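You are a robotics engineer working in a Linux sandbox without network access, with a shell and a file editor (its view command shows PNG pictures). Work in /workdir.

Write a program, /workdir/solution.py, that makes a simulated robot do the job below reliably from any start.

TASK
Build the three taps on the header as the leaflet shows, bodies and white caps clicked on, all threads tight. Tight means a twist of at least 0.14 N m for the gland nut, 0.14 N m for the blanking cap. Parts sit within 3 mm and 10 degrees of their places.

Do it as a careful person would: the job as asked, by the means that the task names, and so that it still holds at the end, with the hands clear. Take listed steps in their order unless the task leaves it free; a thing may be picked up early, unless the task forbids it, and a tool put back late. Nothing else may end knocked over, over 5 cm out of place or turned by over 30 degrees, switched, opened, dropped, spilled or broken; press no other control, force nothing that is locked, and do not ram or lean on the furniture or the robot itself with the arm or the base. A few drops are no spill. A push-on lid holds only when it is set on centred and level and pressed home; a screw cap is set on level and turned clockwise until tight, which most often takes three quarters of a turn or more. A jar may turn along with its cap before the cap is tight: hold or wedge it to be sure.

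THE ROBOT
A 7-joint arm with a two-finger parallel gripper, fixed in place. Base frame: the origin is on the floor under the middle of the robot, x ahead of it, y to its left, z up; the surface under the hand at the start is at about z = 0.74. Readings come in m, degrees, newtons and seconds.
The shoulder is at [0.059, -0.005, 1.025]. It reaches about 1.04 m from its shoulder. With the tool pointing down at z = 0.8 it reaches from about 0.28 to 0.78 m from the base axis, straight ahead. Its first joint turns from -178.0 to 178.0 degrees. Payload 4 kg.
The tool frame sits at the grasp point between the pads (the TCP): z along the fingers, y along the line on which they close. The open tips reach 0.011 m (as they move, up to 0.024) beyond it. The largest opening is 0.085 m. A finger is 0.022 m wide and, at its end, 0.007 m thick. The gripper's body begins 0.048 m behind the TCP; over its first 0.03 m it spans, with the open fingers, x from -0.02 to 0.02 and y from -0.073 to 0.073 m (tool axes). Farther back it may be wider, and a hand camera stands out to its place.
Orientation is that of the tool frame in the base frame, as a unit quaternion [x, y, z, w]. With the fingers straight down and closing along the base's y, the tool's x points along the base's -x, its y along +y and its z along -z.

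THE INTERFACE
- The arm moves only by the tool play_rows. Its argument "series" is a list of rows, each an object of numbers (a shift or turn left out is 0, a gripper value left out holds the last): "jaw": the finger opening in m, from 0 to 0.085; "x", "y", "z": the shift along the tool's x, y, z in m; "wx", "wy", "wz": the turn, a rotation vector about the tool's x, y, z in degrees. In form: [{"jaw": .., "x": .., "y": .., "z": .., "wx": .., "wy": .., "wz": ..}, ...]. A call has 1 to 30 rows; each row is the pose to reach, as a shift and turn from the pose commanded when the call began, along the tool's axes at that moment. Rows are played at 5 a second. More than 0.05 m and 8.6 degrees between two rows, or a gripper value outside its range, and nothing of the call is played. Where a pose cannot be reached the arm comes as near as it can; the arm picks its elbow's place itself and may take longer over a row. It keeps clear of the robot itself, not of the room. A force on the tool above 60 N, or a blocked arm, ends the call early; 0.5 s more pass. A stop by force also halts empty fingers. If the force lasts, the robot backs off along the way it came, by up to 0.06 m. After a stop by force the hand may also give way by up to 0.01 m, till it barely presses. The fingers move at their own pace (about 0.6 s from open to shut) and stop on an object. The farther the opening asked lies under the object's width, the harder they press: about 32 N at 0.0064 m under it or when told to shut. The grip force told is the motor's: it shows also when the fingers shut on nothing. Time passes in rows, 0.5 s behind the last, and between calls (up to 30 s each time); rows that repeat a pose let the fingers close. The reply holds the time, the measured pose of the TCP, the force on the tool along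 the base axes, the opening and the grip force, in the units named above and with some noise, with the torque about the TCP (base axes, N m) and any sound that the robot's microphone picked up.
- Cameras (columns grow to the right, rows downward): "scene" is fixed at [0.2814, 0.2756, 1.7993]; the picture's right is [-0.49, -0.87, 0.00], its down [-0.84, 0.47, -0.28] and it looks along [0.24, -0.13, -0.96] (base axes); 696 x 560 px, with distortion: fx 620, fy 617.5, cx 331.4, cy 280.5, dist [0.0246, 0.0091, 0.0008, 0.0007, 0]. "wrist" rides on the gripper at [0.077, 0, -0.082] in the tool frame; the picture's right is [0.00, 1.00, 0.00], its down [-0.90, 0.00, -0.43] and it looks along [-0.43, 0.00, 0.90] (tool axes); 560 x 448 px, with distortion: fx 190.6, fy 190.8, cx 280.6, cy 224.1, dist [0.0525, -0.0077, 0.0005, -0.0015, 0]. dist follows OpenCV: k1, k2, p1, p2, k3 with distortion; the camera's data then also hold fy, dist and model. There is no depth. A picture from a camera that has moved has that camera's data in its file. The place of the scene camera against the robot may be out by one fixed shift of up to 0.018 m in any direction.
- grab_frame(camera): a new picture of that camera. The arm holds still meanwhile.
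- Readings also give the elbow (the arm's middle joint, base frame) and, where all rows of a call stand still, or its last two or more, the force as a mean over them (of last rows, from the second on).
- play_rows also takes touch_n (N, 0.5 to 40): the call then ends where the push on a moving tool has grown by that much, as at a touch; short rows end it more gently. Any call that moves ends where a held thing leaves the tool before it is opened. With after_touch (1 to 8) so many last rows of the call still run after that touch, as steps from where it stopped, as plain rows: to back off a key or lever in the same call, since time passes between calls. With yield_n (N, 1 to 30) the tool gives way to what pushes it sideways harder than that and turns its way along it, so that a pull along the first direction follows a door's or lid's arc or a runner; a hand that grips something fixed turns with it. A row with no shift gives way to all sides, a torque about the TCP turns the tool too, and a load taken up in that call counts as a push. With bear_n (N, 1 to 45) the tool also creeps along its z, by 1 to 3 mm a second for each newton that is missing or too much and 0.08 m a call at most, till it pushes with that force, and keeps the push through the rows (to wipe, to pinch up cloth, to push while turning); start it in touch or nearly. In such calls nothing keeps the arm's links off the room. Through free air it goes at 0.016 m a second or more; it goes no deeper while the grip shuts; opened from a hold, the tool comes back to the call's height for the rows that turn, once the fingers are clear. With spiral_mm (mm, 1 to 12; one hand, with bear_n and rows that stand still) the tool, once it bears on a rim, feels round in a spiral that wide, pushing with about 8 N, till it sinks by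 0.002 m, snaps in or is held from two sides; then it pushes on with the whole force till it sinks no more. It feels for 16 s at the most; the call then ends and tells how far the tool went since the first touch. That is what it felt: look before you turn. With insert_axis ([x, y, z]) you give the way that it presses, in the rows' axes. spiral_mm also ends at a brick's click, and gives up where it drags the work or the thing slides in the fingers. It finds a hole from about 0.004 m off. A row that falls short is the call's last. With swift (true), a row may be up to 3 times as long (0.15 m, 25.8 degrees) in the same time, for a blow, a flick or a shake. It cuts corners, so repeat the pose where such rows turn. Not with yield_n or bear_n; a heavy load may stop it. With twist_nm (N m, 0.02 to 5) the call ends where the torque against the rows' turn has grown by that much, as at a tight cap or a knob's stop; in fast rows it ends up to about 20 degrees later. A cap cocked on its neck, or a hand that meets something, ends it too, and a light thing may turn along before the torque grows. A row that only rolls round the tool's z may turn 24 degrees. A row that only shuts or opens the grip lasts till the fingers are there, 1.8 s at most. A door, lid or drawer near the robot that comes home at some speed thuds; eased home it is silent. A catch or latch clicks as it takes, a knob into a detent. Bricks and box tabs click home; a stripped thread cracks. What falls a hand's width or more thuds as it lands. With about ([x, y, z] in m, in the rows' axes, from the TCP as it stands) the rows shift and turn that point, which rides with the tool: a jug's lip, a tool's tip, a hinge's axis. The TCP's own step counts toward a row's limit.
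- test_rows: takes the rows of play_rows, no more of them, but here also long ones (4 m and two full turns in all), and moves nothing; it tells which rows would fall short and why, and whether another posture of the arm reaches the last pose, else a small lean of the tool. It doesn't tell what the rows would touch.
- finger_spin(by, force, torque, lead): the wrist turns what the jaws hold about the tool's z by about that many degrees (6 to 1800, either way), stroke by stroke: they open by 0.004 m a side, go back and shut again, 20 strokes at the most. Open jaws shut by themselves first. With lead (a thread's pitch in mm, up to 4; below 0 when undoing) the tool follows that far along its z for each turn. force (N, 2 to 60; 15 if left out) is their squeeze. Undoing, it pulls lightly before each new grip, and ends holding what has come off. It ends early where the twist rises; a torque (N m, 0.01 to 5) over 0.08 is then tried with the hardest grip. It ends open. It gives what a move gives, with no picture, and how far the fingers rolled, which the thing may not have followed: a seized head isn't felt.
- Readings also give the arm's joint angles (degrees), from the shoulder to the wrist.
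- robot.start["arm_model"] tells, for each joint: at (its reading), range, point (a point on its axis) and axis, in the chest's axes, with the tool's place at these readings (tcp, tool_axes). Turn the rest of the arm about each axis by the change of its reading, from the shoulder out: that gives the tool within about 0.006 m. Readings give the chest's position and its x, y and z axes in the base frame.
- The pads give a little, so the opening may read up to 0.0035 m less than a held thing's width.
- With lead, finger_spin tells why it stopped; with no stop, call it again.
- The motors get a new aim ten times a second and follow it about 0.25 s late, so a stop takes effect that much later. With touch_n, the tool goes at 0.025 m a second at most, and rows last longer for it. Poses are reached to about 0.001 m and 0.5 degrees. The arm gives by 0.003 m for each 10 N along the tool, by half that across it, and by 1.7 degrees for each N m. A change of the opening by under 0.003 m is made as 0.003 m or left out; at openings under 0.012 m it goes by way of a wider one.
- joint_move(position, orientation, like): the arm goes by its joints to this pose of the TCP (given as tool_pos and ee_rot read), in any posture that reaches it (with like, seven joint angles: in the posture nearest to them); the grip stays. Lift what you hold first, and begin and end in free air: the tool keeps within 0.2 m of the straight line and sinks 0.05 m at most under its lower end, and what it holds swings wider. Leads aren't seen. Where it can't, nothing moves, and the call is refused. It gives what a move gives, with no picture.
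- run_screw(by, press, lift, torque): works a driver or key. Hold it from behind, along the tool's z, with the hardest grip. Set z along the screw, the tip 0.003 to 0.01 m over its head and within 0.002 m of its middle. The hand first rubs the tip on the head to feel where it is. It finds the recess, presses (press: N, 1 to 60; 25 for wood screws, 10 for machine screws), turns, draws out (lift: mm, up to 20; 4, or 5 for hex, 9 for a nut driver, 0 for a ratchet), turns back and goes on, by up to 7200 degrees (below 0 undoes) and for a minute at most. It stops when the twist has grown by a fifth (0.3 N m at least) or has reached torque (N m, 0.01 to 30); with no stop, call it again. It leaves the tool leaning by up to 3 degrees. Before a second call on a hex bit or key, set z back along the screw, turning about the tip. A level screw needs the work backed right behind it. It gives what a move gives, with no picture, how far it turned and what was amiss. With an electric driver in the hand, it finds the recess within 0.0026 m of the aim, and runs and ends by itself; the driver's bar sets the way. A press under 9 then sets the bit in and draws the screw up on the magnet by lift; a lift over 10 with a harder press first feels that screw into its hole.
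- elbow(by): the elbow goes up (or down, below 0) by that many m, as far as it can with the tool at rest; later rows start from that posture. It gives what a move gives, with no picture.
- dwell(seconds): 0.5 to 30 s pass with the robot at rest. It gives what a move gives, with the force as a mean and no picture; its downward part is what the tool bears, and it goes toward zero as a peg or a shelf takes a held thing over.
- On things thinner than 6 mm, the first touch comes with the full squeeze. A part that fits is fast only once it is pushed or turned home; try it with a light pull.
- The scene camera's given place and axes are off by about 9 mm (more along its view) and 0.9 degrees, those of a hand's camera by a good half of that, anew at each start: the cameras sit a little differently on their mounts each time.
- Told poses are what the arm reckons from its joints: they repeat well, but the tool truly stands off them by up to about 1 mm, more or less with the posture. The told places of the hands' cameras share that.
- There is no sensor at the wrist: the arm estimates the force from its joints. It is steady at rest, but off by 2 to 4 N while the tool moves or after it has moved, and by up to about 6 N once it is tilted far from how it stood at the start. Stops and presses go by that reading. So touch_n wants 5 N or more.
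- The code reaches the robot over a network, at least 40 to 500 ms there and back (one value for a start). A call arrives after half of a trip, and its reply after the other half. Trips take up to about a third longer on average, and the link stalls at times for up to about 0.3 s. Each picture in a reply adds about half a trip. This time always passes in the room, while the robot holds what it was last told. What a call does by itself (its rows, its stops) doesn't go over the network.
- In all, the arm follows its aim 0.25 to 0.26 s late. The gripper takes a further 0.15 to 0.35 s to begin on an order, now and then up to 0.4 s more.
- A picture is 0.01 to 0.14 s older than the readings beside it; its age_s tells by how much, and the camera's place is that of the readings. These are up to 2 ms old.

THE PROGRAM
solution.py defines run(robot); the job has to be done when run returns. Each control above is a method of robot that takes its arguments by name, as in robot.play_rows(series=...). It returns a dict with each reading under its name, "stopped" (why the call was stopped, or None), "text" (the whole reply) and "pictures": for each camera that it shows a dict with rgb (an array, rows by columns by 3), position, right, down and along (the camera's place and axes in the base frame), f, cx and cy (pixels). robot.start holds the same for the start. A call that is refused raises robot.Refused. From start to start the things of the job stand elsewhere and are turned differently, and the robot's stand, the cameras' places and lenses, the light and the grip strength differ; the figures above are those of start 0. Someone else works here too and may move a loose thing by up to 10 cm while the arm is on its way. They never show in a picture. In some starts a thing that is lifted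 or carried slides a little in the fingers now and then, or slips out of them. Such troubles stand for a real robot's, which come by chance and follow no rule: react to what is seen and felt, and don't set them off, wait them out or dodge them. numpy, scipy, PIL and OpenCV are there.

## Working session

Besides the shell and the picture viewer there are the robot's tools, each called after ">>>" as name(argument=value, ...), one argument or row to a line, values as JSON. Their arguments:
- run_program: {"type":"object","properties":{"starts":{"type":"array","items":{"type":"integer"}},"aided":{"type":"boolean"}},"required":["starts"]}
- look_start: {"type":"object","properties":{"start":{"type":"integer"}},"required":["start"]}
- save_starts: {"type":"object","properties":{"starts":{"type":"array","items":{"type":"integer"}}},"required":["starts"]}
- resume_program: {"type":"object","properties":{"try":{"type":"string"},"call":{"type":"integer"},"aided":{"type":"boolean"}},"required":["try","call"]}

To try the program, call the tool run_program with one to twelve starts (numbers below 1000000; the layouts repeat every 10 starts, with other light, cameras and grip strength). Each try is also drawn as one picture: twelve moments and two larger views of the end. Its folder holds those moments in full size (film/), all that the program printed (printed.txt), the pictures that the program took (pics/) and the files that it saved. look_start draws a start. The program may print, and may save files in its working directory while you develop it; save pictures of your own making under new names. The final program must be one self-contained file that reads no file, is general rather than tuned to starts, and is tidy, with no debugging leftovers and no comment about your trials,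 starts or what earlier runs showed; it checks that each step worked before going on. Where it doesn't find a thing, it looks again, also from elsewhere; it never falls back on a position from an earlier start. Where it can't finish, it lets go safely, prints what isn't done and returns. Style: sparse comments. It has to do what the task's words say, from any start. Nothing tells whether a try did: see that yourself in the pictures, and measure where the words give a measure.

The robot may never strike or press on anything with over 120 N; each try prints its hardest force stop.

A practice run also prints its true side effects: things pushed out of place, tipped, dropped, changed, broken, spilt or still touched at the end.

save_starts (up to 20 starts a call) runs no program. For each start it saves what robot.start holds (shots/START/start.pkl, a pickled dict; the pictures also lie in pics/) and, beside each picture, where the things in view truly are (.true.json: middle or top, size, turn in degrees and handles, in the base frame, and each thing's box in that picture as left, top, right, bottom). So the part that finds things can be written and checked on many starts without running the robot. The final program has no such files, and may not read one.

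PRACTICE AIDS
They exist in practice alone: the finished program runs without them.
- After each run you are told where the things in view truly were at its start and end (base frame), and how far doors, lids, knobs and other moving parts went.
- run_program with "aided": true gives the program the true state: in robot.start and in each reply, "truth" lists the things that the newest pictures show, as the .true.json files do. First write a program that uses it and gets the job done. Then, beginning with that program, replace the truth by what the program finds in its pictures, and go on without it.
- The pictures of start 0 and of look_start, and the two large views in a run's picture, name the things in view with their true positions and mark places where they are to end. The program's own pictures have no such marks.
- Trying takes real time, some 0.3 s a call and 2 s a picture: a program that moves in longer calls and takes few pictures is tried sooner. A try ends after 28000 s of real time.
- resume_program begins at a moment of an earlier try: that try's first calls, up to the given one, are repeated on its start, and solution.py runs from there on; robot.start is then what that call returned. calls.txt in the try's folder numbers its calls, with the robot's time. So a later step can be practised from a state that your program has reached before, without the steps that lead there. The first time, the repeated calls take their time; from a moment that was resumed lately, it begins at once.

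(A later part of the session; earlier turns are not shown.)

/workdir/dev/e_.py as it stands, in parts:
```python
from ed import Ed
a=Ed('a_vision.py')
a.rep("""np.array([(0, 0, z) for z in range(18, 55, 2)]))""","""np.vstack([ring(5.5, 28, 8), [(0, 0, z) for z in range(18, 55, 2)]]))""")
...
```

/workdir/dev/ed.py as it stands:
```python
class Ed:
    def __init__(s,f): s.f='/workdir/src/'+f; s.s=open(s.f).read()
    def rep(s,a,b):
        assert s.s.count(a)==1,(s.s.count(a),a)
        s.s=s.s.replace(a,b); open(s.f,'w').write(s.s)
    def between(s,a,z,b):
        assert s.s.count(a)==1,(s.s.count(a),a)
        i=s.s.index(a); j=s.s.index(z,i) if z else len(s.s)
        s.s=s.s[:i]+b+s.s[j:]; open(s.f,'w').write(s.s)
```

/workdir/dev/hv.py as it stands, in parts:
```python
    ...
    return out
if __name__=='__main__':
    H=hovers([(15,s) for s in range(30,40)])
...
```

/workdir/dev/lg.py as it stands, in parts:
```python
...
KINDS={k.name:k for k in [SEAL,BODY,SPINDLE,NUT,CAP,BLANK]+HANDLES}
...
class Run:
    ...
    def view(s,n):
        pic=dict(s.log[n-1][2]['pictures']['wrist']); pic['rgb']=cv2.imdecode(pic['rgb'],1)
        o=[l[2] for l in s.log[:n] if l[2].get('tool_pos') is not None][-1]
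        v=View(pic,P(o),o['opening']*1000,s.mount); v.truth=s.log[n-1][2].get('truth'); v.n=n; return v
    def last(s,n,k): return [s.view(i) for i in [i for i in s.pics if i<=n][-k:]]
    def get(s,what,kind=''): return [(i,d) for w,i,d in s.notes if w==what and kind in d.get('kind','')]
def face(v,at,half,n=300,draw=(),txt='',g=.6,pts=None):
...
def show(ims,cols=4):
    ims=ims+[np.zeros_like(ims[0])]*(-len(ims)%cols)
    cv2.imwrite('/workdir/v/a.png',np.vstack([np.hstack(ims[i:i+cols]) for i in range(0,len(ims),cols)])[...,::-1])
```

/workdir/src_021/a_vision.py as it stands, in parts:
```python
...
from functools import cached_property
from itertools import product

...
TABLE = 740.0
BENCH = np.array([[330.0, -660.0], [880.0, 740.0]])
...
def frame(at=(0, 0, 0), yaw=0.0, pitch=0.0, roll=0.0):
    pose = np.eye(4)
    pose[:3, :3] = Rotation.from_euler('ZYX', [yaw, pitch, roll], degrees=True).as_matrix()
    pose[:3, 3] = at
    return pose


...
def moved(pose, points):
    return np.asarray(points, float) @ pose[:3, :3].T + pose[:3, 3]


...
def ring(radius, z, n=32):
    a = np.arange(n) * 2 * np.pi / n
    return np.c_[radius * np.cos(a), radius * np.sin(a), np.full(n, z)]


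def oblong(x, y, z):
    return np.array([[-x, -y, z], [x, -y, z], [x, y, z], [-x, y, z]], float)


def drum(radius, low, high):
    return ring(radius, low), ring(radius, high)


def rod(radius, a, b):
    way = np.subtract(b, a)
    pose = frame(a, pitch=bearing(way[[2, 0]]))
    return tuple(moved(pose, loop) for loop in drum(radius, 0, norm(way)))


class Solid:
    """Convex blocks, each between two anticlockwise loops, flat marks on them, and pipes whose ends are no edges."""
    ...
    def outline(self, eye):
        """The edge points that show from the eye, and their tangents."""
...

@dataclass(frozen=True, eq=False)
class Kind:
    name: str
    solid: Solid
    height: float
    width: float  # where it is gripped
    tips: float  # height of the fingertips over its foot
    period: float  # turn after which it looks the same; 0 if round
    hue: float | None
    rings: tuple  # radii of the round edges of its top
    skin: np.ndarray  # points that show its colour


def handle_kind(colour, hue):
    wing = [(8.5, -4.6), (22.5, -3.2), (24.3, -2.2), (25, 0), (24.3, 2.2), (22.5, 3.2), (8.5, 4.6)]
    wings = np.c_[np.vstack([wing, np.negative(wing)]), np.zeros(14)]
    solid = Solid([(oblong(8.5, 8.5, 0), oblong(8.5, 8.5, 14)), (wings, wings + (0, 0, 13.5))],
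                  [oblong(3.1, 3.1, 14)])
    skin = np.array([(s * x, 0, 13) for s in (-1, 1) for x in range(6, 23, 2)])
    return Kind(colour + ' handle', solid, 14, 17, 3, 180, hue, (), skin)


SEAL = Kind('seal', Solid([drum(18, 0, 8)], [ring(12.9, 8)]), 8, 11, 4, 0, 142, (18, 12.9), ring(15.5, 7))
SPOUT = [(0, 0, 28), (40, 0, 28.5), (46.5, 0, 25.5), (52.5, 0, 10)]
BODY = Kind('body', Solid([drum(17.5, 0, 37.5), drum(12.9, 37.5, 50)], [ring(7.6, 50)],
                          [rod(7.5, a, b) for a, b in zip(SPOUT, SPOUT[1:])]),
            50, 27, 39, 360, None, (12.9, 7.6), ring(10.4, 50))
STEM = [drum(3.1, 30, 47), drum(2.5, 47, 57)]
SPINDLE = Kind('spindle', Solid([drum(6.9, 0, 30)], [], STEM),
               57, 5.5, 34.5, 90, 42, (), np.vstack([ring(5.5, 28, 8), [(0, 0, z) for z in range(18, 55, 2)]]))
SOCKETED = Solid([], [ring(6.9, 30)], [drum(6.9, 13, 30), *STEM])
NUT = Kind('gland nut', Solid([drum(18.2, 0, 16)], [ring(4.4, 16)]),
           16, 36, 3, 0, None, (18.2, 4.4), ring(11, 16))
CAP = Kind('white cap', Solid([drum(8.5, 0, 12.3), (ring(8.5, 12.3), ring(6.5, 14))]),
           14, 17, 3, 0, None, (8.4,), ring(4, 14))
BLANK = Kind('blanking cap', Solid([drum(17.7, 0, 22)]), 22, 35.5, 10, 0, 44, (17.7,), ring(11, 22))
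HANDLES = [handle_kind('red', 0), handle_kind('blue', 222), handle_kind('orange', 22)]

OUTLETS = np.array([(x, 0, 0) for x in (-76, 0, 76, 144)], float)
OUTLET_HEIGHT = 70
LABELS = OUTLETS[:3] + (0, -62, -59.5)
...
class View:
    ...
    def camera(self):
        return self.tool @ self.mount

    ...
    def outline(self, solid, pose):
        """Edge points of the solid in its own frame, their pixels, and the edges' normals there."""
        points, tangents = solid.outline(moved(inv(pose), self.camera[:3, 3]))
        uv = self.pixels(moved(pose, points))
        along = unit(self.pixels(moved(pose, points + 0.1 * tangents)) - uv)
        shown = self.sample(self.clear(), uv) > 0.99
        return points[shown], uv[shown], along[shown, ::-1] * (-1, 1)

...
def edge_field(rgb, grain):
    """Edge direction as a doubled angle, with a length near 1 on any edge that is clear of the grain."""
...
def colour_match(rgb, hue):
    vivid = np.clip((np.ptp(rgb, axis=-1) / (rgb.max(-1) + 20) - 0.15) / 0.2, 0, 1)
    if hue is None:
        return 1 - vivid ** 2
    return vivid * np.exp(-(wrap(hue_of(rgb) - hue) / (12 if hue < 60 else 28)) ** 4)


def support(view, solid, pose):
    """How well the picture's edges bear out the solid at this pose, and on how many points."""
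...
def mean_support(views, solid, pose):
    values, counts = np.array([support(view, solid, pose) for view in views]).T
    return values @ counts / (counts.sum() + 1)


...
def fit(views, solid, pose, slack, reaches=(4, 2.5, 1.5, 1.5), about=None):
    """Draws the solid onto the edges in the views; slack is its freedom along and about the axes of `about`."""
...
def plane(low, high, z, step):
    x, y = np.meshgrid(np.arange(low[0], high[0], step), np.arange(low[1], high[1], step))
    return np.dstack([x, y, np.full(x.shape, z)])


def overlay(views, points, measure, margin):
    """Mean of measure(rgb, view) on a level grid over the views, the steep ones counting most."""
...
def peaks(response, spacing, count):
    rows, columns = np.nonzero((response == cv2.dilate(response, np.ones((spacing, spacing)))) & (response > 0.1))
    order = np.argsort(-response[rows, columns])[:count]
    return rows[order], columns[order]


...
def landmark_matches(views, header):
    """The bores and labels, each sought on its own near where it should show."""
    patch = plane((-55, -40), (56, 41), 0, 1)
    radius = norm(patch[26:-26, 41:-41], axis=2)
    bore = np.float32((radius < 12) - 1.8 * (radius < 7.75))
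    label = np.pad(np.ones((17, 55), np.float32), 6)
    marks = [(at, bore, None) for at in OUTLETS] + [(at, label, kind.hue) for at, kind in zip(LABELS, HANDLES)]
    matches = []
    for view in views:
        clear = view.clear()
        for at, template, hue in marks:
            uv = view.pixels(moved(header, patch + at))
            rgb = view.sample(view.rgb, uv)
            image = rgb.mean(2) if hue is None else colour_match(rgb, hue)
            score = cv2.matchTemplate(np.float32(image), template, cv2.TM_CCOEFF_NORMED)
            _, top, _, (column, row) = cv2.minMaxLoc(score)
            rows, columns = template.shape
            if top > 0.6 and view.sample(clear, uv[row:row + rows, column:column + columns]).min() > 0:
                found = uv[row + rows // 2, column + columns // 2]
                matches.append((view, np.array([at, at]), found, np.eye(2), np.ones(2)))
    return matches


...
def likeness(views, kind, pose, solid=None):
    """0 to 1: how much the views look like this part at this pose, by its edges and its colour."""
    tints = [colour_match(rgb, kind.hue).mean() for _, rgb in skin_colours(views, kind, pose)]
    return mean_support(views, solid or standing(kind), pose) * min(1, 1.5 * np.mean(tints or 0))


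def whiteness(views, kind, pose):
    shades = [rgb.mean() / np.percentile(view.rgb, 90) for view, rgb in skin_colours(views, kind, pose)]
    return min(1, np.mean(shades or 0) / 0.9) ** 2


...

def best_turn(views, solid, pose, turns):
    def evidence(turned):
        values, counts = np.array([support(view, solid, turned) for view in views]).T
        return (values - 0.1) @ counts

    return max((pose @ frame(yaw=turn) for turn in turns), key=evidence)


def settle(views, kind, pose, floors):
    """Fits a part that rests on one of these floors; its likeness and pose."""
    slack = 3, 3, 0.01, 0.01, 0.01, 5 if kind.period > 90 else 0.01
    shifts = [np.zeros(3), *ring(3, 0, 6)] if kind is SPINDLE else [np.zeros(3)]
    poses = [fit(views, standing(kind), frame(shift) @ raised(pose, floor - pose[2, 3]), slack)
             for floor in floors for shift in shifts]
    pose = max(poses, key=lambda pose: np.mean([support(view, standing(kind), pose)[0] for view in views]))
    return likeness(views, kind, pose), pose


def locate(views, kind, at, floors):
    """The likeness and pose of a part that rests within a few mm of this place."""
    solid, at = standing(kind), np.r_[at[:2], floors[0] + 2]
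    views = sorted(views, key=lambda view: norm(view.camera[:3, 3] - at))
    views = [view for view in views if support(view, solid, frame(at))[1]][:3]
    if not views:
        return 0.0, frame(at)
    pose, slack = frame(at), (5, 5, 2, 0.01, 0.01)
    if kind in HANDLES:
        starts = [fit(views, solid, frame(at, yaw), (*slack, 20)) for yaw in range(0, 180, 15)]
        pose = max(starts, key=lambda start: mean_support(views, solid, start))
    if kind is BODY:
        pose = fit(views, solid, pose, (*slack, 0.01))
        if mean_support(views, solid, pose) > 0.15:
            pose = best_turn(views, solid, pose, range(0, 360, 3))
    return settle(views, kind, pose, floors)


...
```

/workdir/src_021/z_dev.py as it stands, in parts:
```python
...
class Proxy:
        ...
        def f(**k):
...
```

```bash
cd /workdir/dev; cat > f2.py <<'E'
from ed import Ed
e=Ed('a_vision.py')
e.between("@dataclass(frozen=True, eq=False)\nclass Kind:","HANDLES = [handle_kind",'''@dataclass(frozen=True, eq=False)
class Kind:
    name: str
    solid: Solid
    height: float
    width: float  # where it is gripped
    tips: float  # height of the fingertips over its foot
    period: float  # turn after which it looks the same; 0 if round
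    hue: float | None
    rings: tuple  # radii of the round edges of its top
    skin: np.ndarray  # points that show its colour
    falls: tuple = ((-90, 0), (180, 0))  # pitch and spin of the other ways that it can lie

    @property
    def middle(self):
        return np.array([0, 0, self.height / 2])

    @cached_property
    def stances(self):
        """The ways that it rests on a floor, upright first. The others are righted by tipping them towards x."""
        return [np.eye(4)] + [self.grounded(frame(pitch=pitch) @ frame(yaw=spin)) for pitch, spin in self.falls]

    def grounded(self, pose):
        x, y, _ = moved(pose, self.middle)
        return frame((-x, -y, -moved(pose, self.solid.points)[:, 2].min())) @ pose

    def stance(self, pose):
        return max(self.stances, key=lambda stance: stance[2, :3] @ pose[2, :3])


def bore(radius):
    return ring(radius, 0)[::-1]


def handle_kind(colour, hue):
    wing = [(8.5, -4.6), (22.5, -3.2), (24.3, -2.2), (25, 0), (24.3, 2.2), (22.5, 3.2), (8.5, 4.6)]
    wings = np.c_[np.vstack([wing, np.negative(wing)]), np.zeros(14)]
    solid = Solid([(oblong(8.5, 8.5, 0), oblong(8.5, 8.5, 14)), (wings, wings + (0, 0, 13.5))],
                  [oblong(3.1, 3.1, 14)])
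    skin = np.array([(s * x, 0, 13) for s in (-1, 1) for x in range(6, 23, 2)])
    return Kind(colour + ' handle', solid, 14, 17, 3, 180, hue, (), skin, ((-90, 90),))


SEAL = Kind('seal', Solid([drum(18, 0, 8)], [ring(12.9, 8), bore(12.9)]),
            8, 11, 4, 0, 142, (18, 12.9), ring(15.5, 7), ((-90, 0),))
SPOUT = [(0, 0, 28), (40, 0, 28.5), (46.5, 0, 25.5), (52.5, 0, 10)]
BODY = Kind('body', Solid([drum(17.5, 0, 37.5), drum(12.9, 37.5, 50)], [ring(7.6, 50), bore(13)],
                          [rod(7.5, a, b) for a, b in zip(SPOUT, SPOUT[1:])]),
            50, 27, 39, 360, None, (12.9, 7.6), ring(10.4, 50), ((-90, -101), (-90, 0), (-90, 101), (153, 0)))
STEM = [drum(3.1, 30, 47), drum(2.5, 47, 57)]
SPINDLE = Kind('spindle', Solid([drum(6.9, 0, 30)], [], STEM), 57, 5.5, 34.5, 90, 42, (),
               np.vstack([ring(5.5, 28, 8), [(0, 0, z) for z in range(18, 55, 2)]]), ((-90, 0),))
SOCKETED = Solid([], [ring(6.9, 30)], [drum(6.9, 13, 30), *STEM])
NUT = Kind('gland nut', Solid([drum(18.2, 0, 16)], [ring(4.4, 16), bore(13)]),
           16, 36, 3, 0, None, (18.2, 4.4), ring(11, 16))
CAP = Kind('white cap', Solid([drum(8.5, 0, 12.3), (ring(8.5, 12.3), ring(6.5, 14))], [bore(3)]),
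           14, 17, 3, 0, None, (8.4,), ring(4, 14))
BLANK = Kind('blanking cap', Solid([drum(17.7, 0, 22)], [bore(13)]), 22, 35.5, 10, 0, 44, (17.7,), ring(11, 22))
''')
e.rep("    bore = np.float32((radius < 12) - 1.8 * (radius < 7.75))","    mouth = np.float32((radius < 12) - 1.8 * (radius < 7.75))")
e.rep("[(at, bore, None) for at in OUTLETS]","[(at, mouth, None) for at in OUTLETS]")
e.between("def best_turn(","def settle(",'''def evidence(views, solid, pose, par=0.1):
    """Grows with every edge point that is borne out better than par."""
    values, counts = np.array([support(view, solid, pose) for view in views]).T
    return (values - par) @ counts


def best_turn(views, solid, pose, turns):
    return max((pose @ frame(yaw=turn) for turn in turns), key=lambda turned: evidence(views, solid, turned))


''')
e.s+='''

def silhouette(solid, pose, step):
    """The edge field of the solid as seen from above the origin."""
    points, tangents = solid.outline(moved(inv(pose), (0, 0, 250)))
    cells = np.int32((moved(pose, points)[:, 1::-1] / step).round())
    n = abs(cells).max() + 3
    x, y = pose[:2, :3] @ tangents.T
    field = np.zeros((2 * n + 1, 2 * n + 1, 2), np.float32)
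    np.add.at(field, tuple((cells + n).T), np.c_[y * y - x * x, -2 * x * y] / len(points))
    return cv2.GaussianBlur(field, (0, 0), 0.7)


def guesses(views, kind, stance, area, count):
    """The poses in this stance whose outline matches the views best."""
    step = 1.25
    height = moved(stance, kind.middle)[2]
    points = plane(*area, TABLE + 4 + height, step)

    def measure(rgb, view):
        tint = cv2.dilate(colour_match(rgb, kind.hue), np.ones((5, 5)))
        return np.moveaxis(edge_field(rgb, view.grain), 2, 0) * tint

    field = np.dstack(overlay(views, points, measure, 5) * np.ones((2, 1, 1), np.float32))
    best, yaws = np.zeros((2, *field.shape[:2]), np.float32)
    for yaw in range(0, 360, 10 if kind.period or abs(stance[2, 2]) < 0.5 else 360):
        pattern = silhouette(kind.solid, frame(yaw=yaw) @ stance, step)
        response = sum(cv2.filter2D(field[..., i], -1, pattern[..., i], borderType=cv2.BORDER_CONSTANT) for i in (0, 1))
        best, yaws = np.maximum(best, response), np.where(response > best, yaw, yaws)
    found = peaks(best, 15, count)
    return [frame(at - (0, 0, height), yaw) @ stance for at, yaw in zip(points[found], yaws[found])]


def search(views, kind, area, count):
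    """Parts of a kind that lie in any way, also askew, as (likeness, pose), the best first."""
    found = []
    for stance in kind.stances:
        for guess in guesses(views, kind, stance, area, count):
            about = frame(moved(guess, kind.middle))
            near = nearest_views(views, kind.solid, guess)
            for turn in (0, 180) if near else ():
                pose = fit(near, kind.solid, about @ frame(yaw=turn) @ inv(about) @ guess, (4, 4, 4, 3, 3, 5),
                           (4, 4, 2.5, 2.5, 1.5, 1.5), about)
                found.append((evidence(near, kind.solid, pose, 0.25), likeness(near, kind, pose, kind.solid), pose))
    return [(score, pose) for _, score, pose in sorted(found, key=lambda one: -one[0])]
'''
e.rep('''    views = sorted(views, key=lambda view: norm(view.camera[:3, 3] - at))
    views = [view for view in views if support(view, solid, frame(at))[1]][:3]
''','''    views = nearest_views(views, solid, frame(at))
''')
e.rep('''def locate(views, kind, at, floors):''','''def nearest_views(views, solid, pose):
    views = sorted(views, key=lambda view: norm((view.camera - pose)[:3, 3]))
    return list(islice((view for view in views if support(view, solid, pose)[1]), 3))


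def locate(views, kind, at, floors):''')
e.rep("from itertools import product","from itertools import islice, product")
E
python f2.py; cat > u2.py <<'E'
from lg import *
def truths(r):
    return {(t['name'],tuple(t['centre'])):t for l in r.log for t in l[2].get('truth') or []}.values()
def kind_of(t):
    n=t['name']
    return CAP if n=='handle cap' else BLANK if 'blank' in n else next((k for k in KINDS.values() if (k.name.split()[0] in n if 'handle' in k.name else k.name.split()[-1] in n.split() and 'cap' not in n)),None)
def sidx(k,p): return [s is k.stance(p) for s in k.stances].index(True)
def askew(k,p): return np.degrees(np.arccos(min(1,k.stance(p)[2,:3]@p[2,:3])))
if __name__=='__main__':
  ims=[]
  for n in sys.argv[1:]:
    r=Run(int(n))
    for i,d in r.get('three'):
        V=r.last(i,3); at=d['at']; t0=time.time()
        R={k:search(V,k,(at[:2]-50,at[:2]+50),1) for k in KINDS.values()}
        R={k:[f for f in F if norm(moved(f[1],k.middle)[:2]-at[:2])<22] for k,F in R.items()}
        o=sorted([k for k in R if R[k]],key=lambda k:-R[k][0][0]); 
        if not o: print(n,i,'none'); continue
        k=o[0]; sc,p=R[k][0]
        T=[t for t in truths(r) if kind_of(t) is k and norm(np.array(t['centre'][:2])*1000-at[:2])<35]
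        c=moved(p,k.middle+(21*(k is BODY),0,0))
        print(n,i,k.name,f'{sc:.2f} st{sidx(k,p)} ask{askew(k,p):.0f} tilt{np.degrees(np.arccos(p[2,2])):.0f}',*[f"| true t{t['tilt']} err{c-np.array(t['centre'])*1000}" for t in T[:1]],'|',' '.join(f"s{sidx(k,q)}{'+' if q[:3,2]@p[:3,2]>0 else '-'}{evidence(V,k.solid,q,.25):.0f}" for s,q in R[k][:4]),'|',' '.join(f'{j.name[:3]}{R[j][0][0]:.2f}' for j in o[1:3]))
        ims.append(face(V[1],at+(0,0,8),42 if k is BODY else 32,200,[(k.solid,p)],n))
  show(ims,9)
E
time python u2.py 22 23 24 25
```

```text
22 8 spindle 0.59 st1 ask3 tilt87 | true t90 err[-0.5 -0.4  0.9] | s1+125 s1--1 | whi0.46 bod0.23
22 14 spindle 0.57 st1 ask2 tilt88 | true t90 err[-0.7 -0.1 -0.8] | s1+112 s1--32 | whi0.01
22 20 spindle 0.54 st1 ask1 tilt90 | true t90 err[-1.5 -0.1  0.2] | s1+95 s1--32 s0+-48 s0+-48 | whi0.29 bod0.06
22 26 body 0.50 st3 ask1 tilt91 | true t90 err[-0.5  0.2  0.2] | s3+206 s2+125 s2--74 s3--77 | gla0.31
22 32 red handle 0.62 st0 ask0 tilt0 | true t0 err[-0.9 -0.4 -0.1] | s0+176 s0+176 s1-21 s1-3 | whi0.08
22 38 blue handle 0.54 st1 ask0 tilt90 | true t90 err[-0.4 -0.6 -1. ] | s1+139 s1-138 s0+-13 s0+-13 | whi0.29 gla0.26
22 44 gland nut 0.49 st2 ask2 tilt178 | s2+114 s2+114 s0-94 s0-94 | whi0.24 bod0.12
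22 50 blanking cap 0.68 st1 ask1 tilt90 | s1+172 s1-162 s0-39 s0-39 | whi0.31 bod0.24
22 56 white cap 0.66 st0 ask1 tilt1 | true t0 err[ 0.1 -1.2 -0.5] | s0+105 s0+105 s2-42 s2-42 | spi0.11
22 62 white cap 0.50 st1 ask4 tilt86 | s1+77 s1-66 s0+19 s0+19 | 
22 68 gland nut 0.50 st2 ask1 tilt179 | true t180 err[ 0.4 -0.4  0.2] | s2+119 s2+119 s0-104 s0-104 | whi0.23 bod0.15
22 74 orange handle 0.58 st0 ask1 tilt1 | true t0 err[-0.1 -0.9 -0.2] | s0+160 s0+160 s1-15 s1+13 | whi0.33
22 80 body 0.60 st4 ask4 tilt153 | true t153 err[-7.8  5.4 -2. ] | s4+274 s0-42 s0--45 s2+-121 | gla0.31 whi0.19
22 86 body 0.09 st3 ask4 tilt94 | s3+-95 s2--117 s1+-120 s2+-120 | 
23 8 white cap 0.63 st0 ask0 tilt0 | s0+96 s0+96 s2-51 s2-51 | bod0.13
23 14 spindle 0.59 st1 ask1 tilt89 | s1+118 s1--20 | whi0.36
23 20 blue handle 0.61 st0 ask0 tilt0 | s0+171 s0+171 s1-49 s1+45 | whi0.37
23 26 spindle 0.60 st1 ask1 tilt89 | s1+128 s1--8 | whi0.34
23 32 gland nut 0.43 st2 ask5 tilt175 | s2+94 s2+94 s0-43 s0-43 | bod0.14
23 38 white cap 0.39 st0 ask1 tilt1 | s0+35 s0+35 s2-28 s2-28 | 
23 44 spindle 0.54 st1 ask0 tilt90 | s1+102 s1--3 | 
23 50 body 0.51 st3 ask0 tilt90 | s3+216 s2+113 s1+112 s2--38 | gla0.23
23 56 gland nut 0.49 st2 ask20 tilt160 | s2+128 s2+128 s0-71 s0-71 | whi0.40 bod0.22
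23 62 blanking cap 0.75 st2 ask0 tilt180 | s2+251 s2+251 s0-152 s0-152 | bod0.10 gla0.00
23 68 body 0.55 st1 ask13 tilt93 | s1+246 s2+145 s3+136 s2--80 | gla0.34
23 74 white cap 0.72 st0 ask0 tilt0 | s0+119 s0+119 s2-107 s2-107 | gla0.47 bod0.17
23 80 body 0.57 st3 ask13 tilt88 | s3+265 s2+121 s2--42 s3--83 | 
24 8 blue handle 0.60 st1 ask4 tilt87 | true t90 err[ 0.4  0.7 -0.5] | s1+188 s1-176 s0+-4 s0+-4 | bod0.10 gla0.08
24 14 body 0.59 st1 ask15 tilt77 | true t75 err[ 0.9  0.6 -0.9] | s1+319 s2+227 s3+225 s2-3 | 
24 20 white cap 0.44 st0 ask1 tilt1 | true t0 err[ 0.3  0.8 -0.9] | s0+48 s0+48 s1+34 s2-27 | bod0.13 spi0.02
24 26 spindle 0.53 st1 ask2 tilt88 | true t90 err[ 0.1  0.8 -0.1] | s1+92 s1--0 s0--55 s0--55 | whi0.50
24 32 orange handle 0.68 st1 ask1 tilt89 | true t90 err[-0.3  0.4 -0.5] | s1+176 s1-176 s0+28 s0+28 | gla0.41 whi0.38
24 38 blanking cap 0.72 st0 ask18 tilt18 | s0+171 s0+171 s2-23 s2-23 | bod0.09 spi0.04
24 44 gland nut 0.61 st1 ask2 tilt90 | true t90 err[ 0.6  1.  -0.8] | s1+149 s1-136 s0+31 s0+31 | bod0.18
24 50 gland nut 0.64 st0 ask0 tilt0 | s0+152 s0+152 s2-64 s2-64 | whi0.35 bod0.12
24 56 white cap 0.35 st1 ask3 tilt93 | s1+36 s1-23 s0-22 s0-22 | bod0.13 gla0.06
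24 62 gland nut 0.50 st2 ask13 tilt167 | true t159 err[-1.4  0.1 -0.7] | s2+129 s2+129 s0-29 s0-29 | whi0.23 bod0.17
24 68 spindle 0.54 st1 ask2 tilt88 | true t90 err[-0.5  0.9 -0.2] | s1+103 s1-21 s0+-65 s0+-65 | whi0.38 gla0.25
25 9 body 0.65 st3 ask1 tilt91 | true t90 err[0.3 0.2 0.8] | s3+245 s2+146 s2--96 s4--109 | gla0.26
25 15 gland nut 0.58 st0 ask0 tilt0 | true t0 err[-0.4  0.1 -1.6] | s0+125 s0+125 s2-46 s2-46 | bod0.17 whi0.12
25 21 red handle 0.55 st1 ask1 tilt89 | true t90 err[-0.4 -0.3 -0.6] | s1+145 s1-142 s0--31 s0--31 | whi0.20
25 27 white cap 0.68 st0 ask0 tilt0 | s0+110 s0+110 s2-55 s2-55 | 
25 33 white cap 0.61 st2 ask0 tilt180 | true t180 err[-0.  -0.6 -0.8] | s2+104 s2+104 s0-74 s0-74 | gla0.13
25 39 gland nut 0.45 st2 ask1 tilt179 | s2+95 s2+95 s0-85 s0-85 | whi0.25 bod0.13
25 45 white cap 0.67 st0 ask0 tilt0 | true t0 err[-0.1 -0.  -0.5] | s0+107 s0+107 s2-61 s2-61 | gla0.13
25 51 body 0.49 st1 ask1 tilt91 | true t90 err[-0.  -0.4 -0.1] | s1+198 s2+36 s2--62 s1--86 | 
25 57 body 0.52 st3 ask1 tilt90 | s3+222 s2+140 s2--14 s3--78 | 
25 63 spindle 0.57 st1 ask1 tilt89 | true t90 err[0.3 0.5 0.4] | s1+111 s1-6 | whi0.03
real	2m33.661s
user	2m32.146s
sys	0m0.255s
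```

View /workdir/v/a.png

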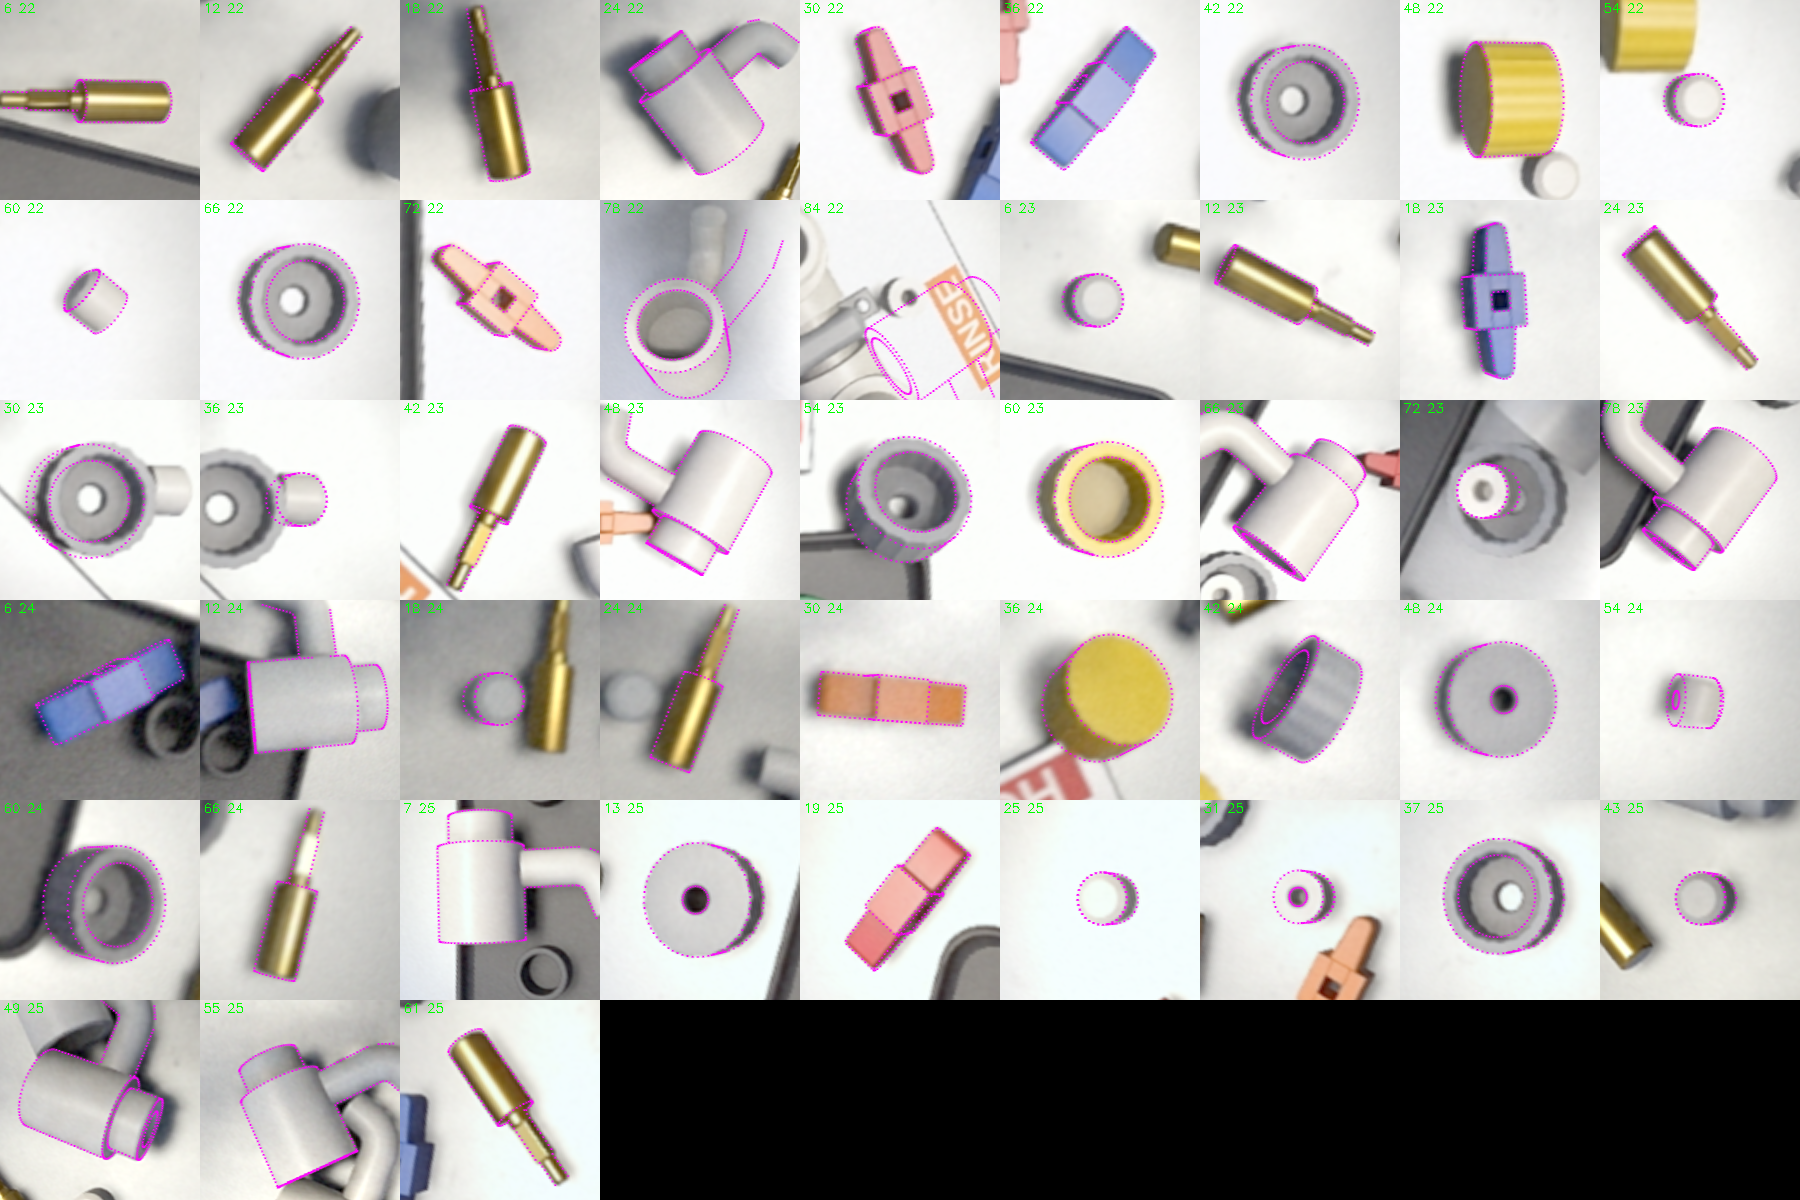

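```bash
cd /workdir/dev; cat > u3.py <<'E'
from u2 import *
for n,i,k,radii in [(22,44,NUT,(12.5,13,13.5,14,14.5,15)),(22,68,NUT,0),(23,32,NUT,0),(23,56,NUT,0),(24,62,NUT,0),(25,39,NUT,0),(23,62,BLANK,(12,12.5,13,13.5,14)),(25,33,CAP,(2.2,2.6,3,3.4,3.8)),(22,86,CAP,0),(23,74,CAP,0),(22,80,BODY,(12,12.5,13,13.5,14))]:
    R=radii or R
    r=Run(n); V=r.last(i,3); at=dict(r.get('three'))[i]['at']
    F=[f for f in search(V,k,(at[:2]-50,at[:2]+50),4) if f[1][2,2]<-.7 and norm(moved(f[1],k.middle)[:2]-at[:2])<22]
    if not F: print(n,i,'none'); continue
    p=F[0][1]
    print(n,i,k.name,'%.2f'%F[0][0],' '.join(f"{q}:{mean_support(V,Solid([],[bore(q)]),fit(V,Solid([],[bore(q)]),p,(.3,.3,.3,.01,.01,.01),(1.5,))):.2f}" for q in R))
E
python u3.py
```

```text
22 44 gland nut 0.49 12.5:0.34 13:0.42 13.5:0.48 14:0.67 14.5:0.75 15:0.54
22 68 gland nut 0.50 12.5:0.38 13:0.40 13.5:0.47 14:0.69 14.5:0.77 15:0.52
23 32 gland nut 0.43 12.5:0.43 13:0.42 13.5:0.39 14:0.34 14.5:0.30 15:0.30
23 56 gland nut 0.49 12.5:0.44 13:0.60 13.5:0.68 14:0.58 14.5:0.44 15:0.26
24 62 gland nut 0.50 12.5:0.47 13:0.55 13.5:0.64 14:0.66 14.5:0.55 15:0.44
25 39 gland nut 0.45 12.5:0.34 13:0.34 13.5:0.46 14:0.63 14.5:0.74 15:0.53
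23 62 blanking cap 0.75 12:0.41 12.5:0.57 13:0.77 13.5:0.79 14:0.56
25 33 white cap 0.61 2.2:0.22 2.6:0.47 3:0.70 3.4:0.79 3.8:0.67
22 86 white cap 0.58 2.2:0.25 2.6:0.51 3:0.73 3.4:0.82 3.8:0.66
23 74 white cap 0.62 2.2:0.18 2.6:0.40 3:0.66 3.4:0.81 3.8:0.72
22 80 body 0.60 12:0.38 12.5:0.59 13:0.84 13.5:0.73 14:0.46
```

```bash
cd /workdir/dev; sed -i 's/ring(4.4, 16), bore(13)/ring(4.4, 16), bore(14.2)/; s/\[bore(3)\]/[bore(3.4)]/; s/\[bore(13)\]/[bore(13.3)]/' ../src/a_vision.py; cat > u4.py <<'E'
from u2 import *
import collections
D=collections.defaultdict(list)
for n,s in [(19,s) for s in [31,33,*range(40,50)]]+[(20,s) for s in range(41,45)]:
    r=Run(n,s)
    for i,d in r.get('pick'):
        k=KINDS[d['kind']]
        if k in (NUT,CAP,BLANK):
            D[k.name].append(round(float(mean_support(r.last(i,d['n']),Solid([],k.solid.marks[-1:]),d['pose']@k.stances[-1])),2))
for k,L in D.items(): print(k,sorted(L)[-8:])
E
cat > u5.py <<'E'
from u2 import *
for n,s in [(22,41),(23,42),(24,43),(25,44)]:
    r=Run(20,s); V=[r.view(i) for i in r.pics[-18:-6]]
    spots=np.array([d['at'][:2] for i,d in Run(n).get('three')]); ids=[i for i,d in Run(n).get('three')]
    for k in [BODY,SPINDLE,NUT,CAP,BLANK,*HANDLES]:
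        t0=time.time(); out=[]; seen=[]
        for sc,p in search(V,k,BENCH,6):
            c=moved(p,k.middle)
            if k is CAP: sc*=whiteness(V,k,p)
            if sc<.25 or any(norm(c-o)<15 for o in seen): continue
            seen.append(c); d=norm(spots-c[:2],axis=1); loc=moved(inv(r.header),c)
            out.append(f"{sc:.2f}s{sidx(k,p)}"+(f"#{ids[d.argmin()]}" if d.min()<20 else 'H' if abs(loc[1])<35 and -120<loc[0]<180 else f"({c[0]:.0f},{c[1]:.0f})"))
        print(n,k.name[:6],'%.0fs'%(time.time()-t0),' '.join(out))
E
python u4.py > /tmp/u4.txt & python u5.py; wait; cat /tmp/u4.txt
```

```text
22 body 23s 0.61s0(381,-170) 0.63s4#80 0.31s4H
22 spindl 9s 0.54s1#8 0.51s1#14 0.56s1#20
22 gland  8s 0.73s0(667,-224) 0.49s2(525,531) 0.56s2#44 0.64s2#68 0.56s2(525,371) 0.61s2(525,451) 0.35s2(711,195) 0.28s1(370,-289)
22 white  9s 0.55s0#56 0.43s1(527,181) 0.40s1#62 0.43s1(528,299) 0.39s1(528,255) 0.34s2(527,205)
22 blanki 10s 0.60s1#50
22 red ha 9s 0.51s0#32 0.41s1(526,275) 0.26s1(525,258)
22 blue h 9s 0.54s1#38 0.29s1(527,204)
22 orange 10s 0.50s1(525,125) 0.44s0#74 0.33s1(525,146)
23 body 22s 0.51s3#50 0.50s1#68 0.47s3#80 0.34s4H 0.29s4#74 0.28s0#56
23 spindl 9s 0.62s1#14 0.58s1#26 0.37s1#44 0.27s1(385,-167)
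23 gland  9s 0.62s2#56 0.54s2(519,250) 0.55s2(521,171) 0.53s2(518,330) 0.63s2#32 0.46s2#74 0.43s1(466,302) 0.34s1(468,379) 0.29s1#50 0.28s1#50 0.28s1(485,400) 0.26s1#80
23 white  9s 0.42s1#14 0.65s0#74 0.47s0#8 0.38s1(529,-19) 0.39s0(527,22) 0.39s1(528,99) 0.31s1(528,55) 0.30s2(528,5)
23 blanki 10s 0.74s2#62
23 red ha 8s 0.53s1(527,75) 0.49s0(402,244)
23 blue h 9s 0.53s0#20 0.32s1(527,3)
23 orange 10s 0.47s0(489,25) 0.28s1(524,-76)
24 body 22s 0.52s1#14 0.32s4(462,136) 0.30s4H
24 spindl 9s 0.56s1#68 0.38s1(383,-125)
24 gland  9s 0.68s0#50 0.58s2(521,159) 0.56s2(523,238) 0.57s2#62 0.54s2(520,78) 0.44s1#32 0.46s1#8 0.39s1#68 0.39s0#44
24 white  9s 0.45s1#68 0.45s0#56 0.32s1#68 0.27s2#20 0.34s2(610,-129) 0.30s2(575,-117)
24 blanki 10s 0.72s0#38
24 red ha 8s 0.47s0(433,197)
24 blue h 8s 0.52s1#8 0.35s1#8
24 orange 9s 0.54s1#32 0.34s1#32 0.36s1(658,-149) 0.33s1#32
25 body 21s 0.47s3#9 0.44s1#51 0.33s4H
25 spindl 9s 0.51s1#63 0.38s1(413,346) 0.49s1(380,-284)
25 gland  9s 0.71s0(440,-79) 0.64s0#15 0.56s2(525,332) 0.52s2(525,172) 0.60s2#39 0.60s2(525,252) 0.35s1(533,-349) 0.34s1#51 0.27s1(521,-373)
25 white  9s 0.54s0#33 0.57s0#27 0.38s1(528,-18) 0.47s0#45 0.37s1(528,100) 0.30s0(529,22) 0.34s1(528,56) 0.25s2(529,6)
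25 blanki 10s 0.76s0(751,294)
25 red ha 8s 0.45s1(526,76) 0.52s1#21
25 blue h 8s 0.54s0(398,-8) 0.30s1(528,4)
25 orange 9s 0.48s0(459,75) 0.33s1(528,-75) 0.26s1(512,-73)
gland nut [0.02, 0.02, 0.03, 0.04, 0.04, 0.05, 0.06, 0.13]
white cap [0.05, 0.05, 0.05, 0.05, 0.06, 0.06, 0.06, 0.07]
blanking cap [-0.02, -0.02, -0.02, -0.01, -0.01, -0.01, 0.0, 0.01]
```

```bash
cd /workdir/dev; cat > u6.py <<'E'
from lg import *
r=Run(20,41); V=[r.view(i) for i in r.pics[6:16]]
x,y=np.mgrid[-100:170:6,-18:19:6].reshape(2,-1)
pts=moved(r.header,np.c_[x,y,np.full(len(x),-26)])
pipe=Solid([rod(18,(-100,0,-43),(168,0,-43))])
show([face(v,moved(r.header,(34,-10,-40)),170,600,[(pipe,r.header)]) for v in (V[0],V[3],V[5])],3)
E
python u6.py
```

```text
(no output)
```

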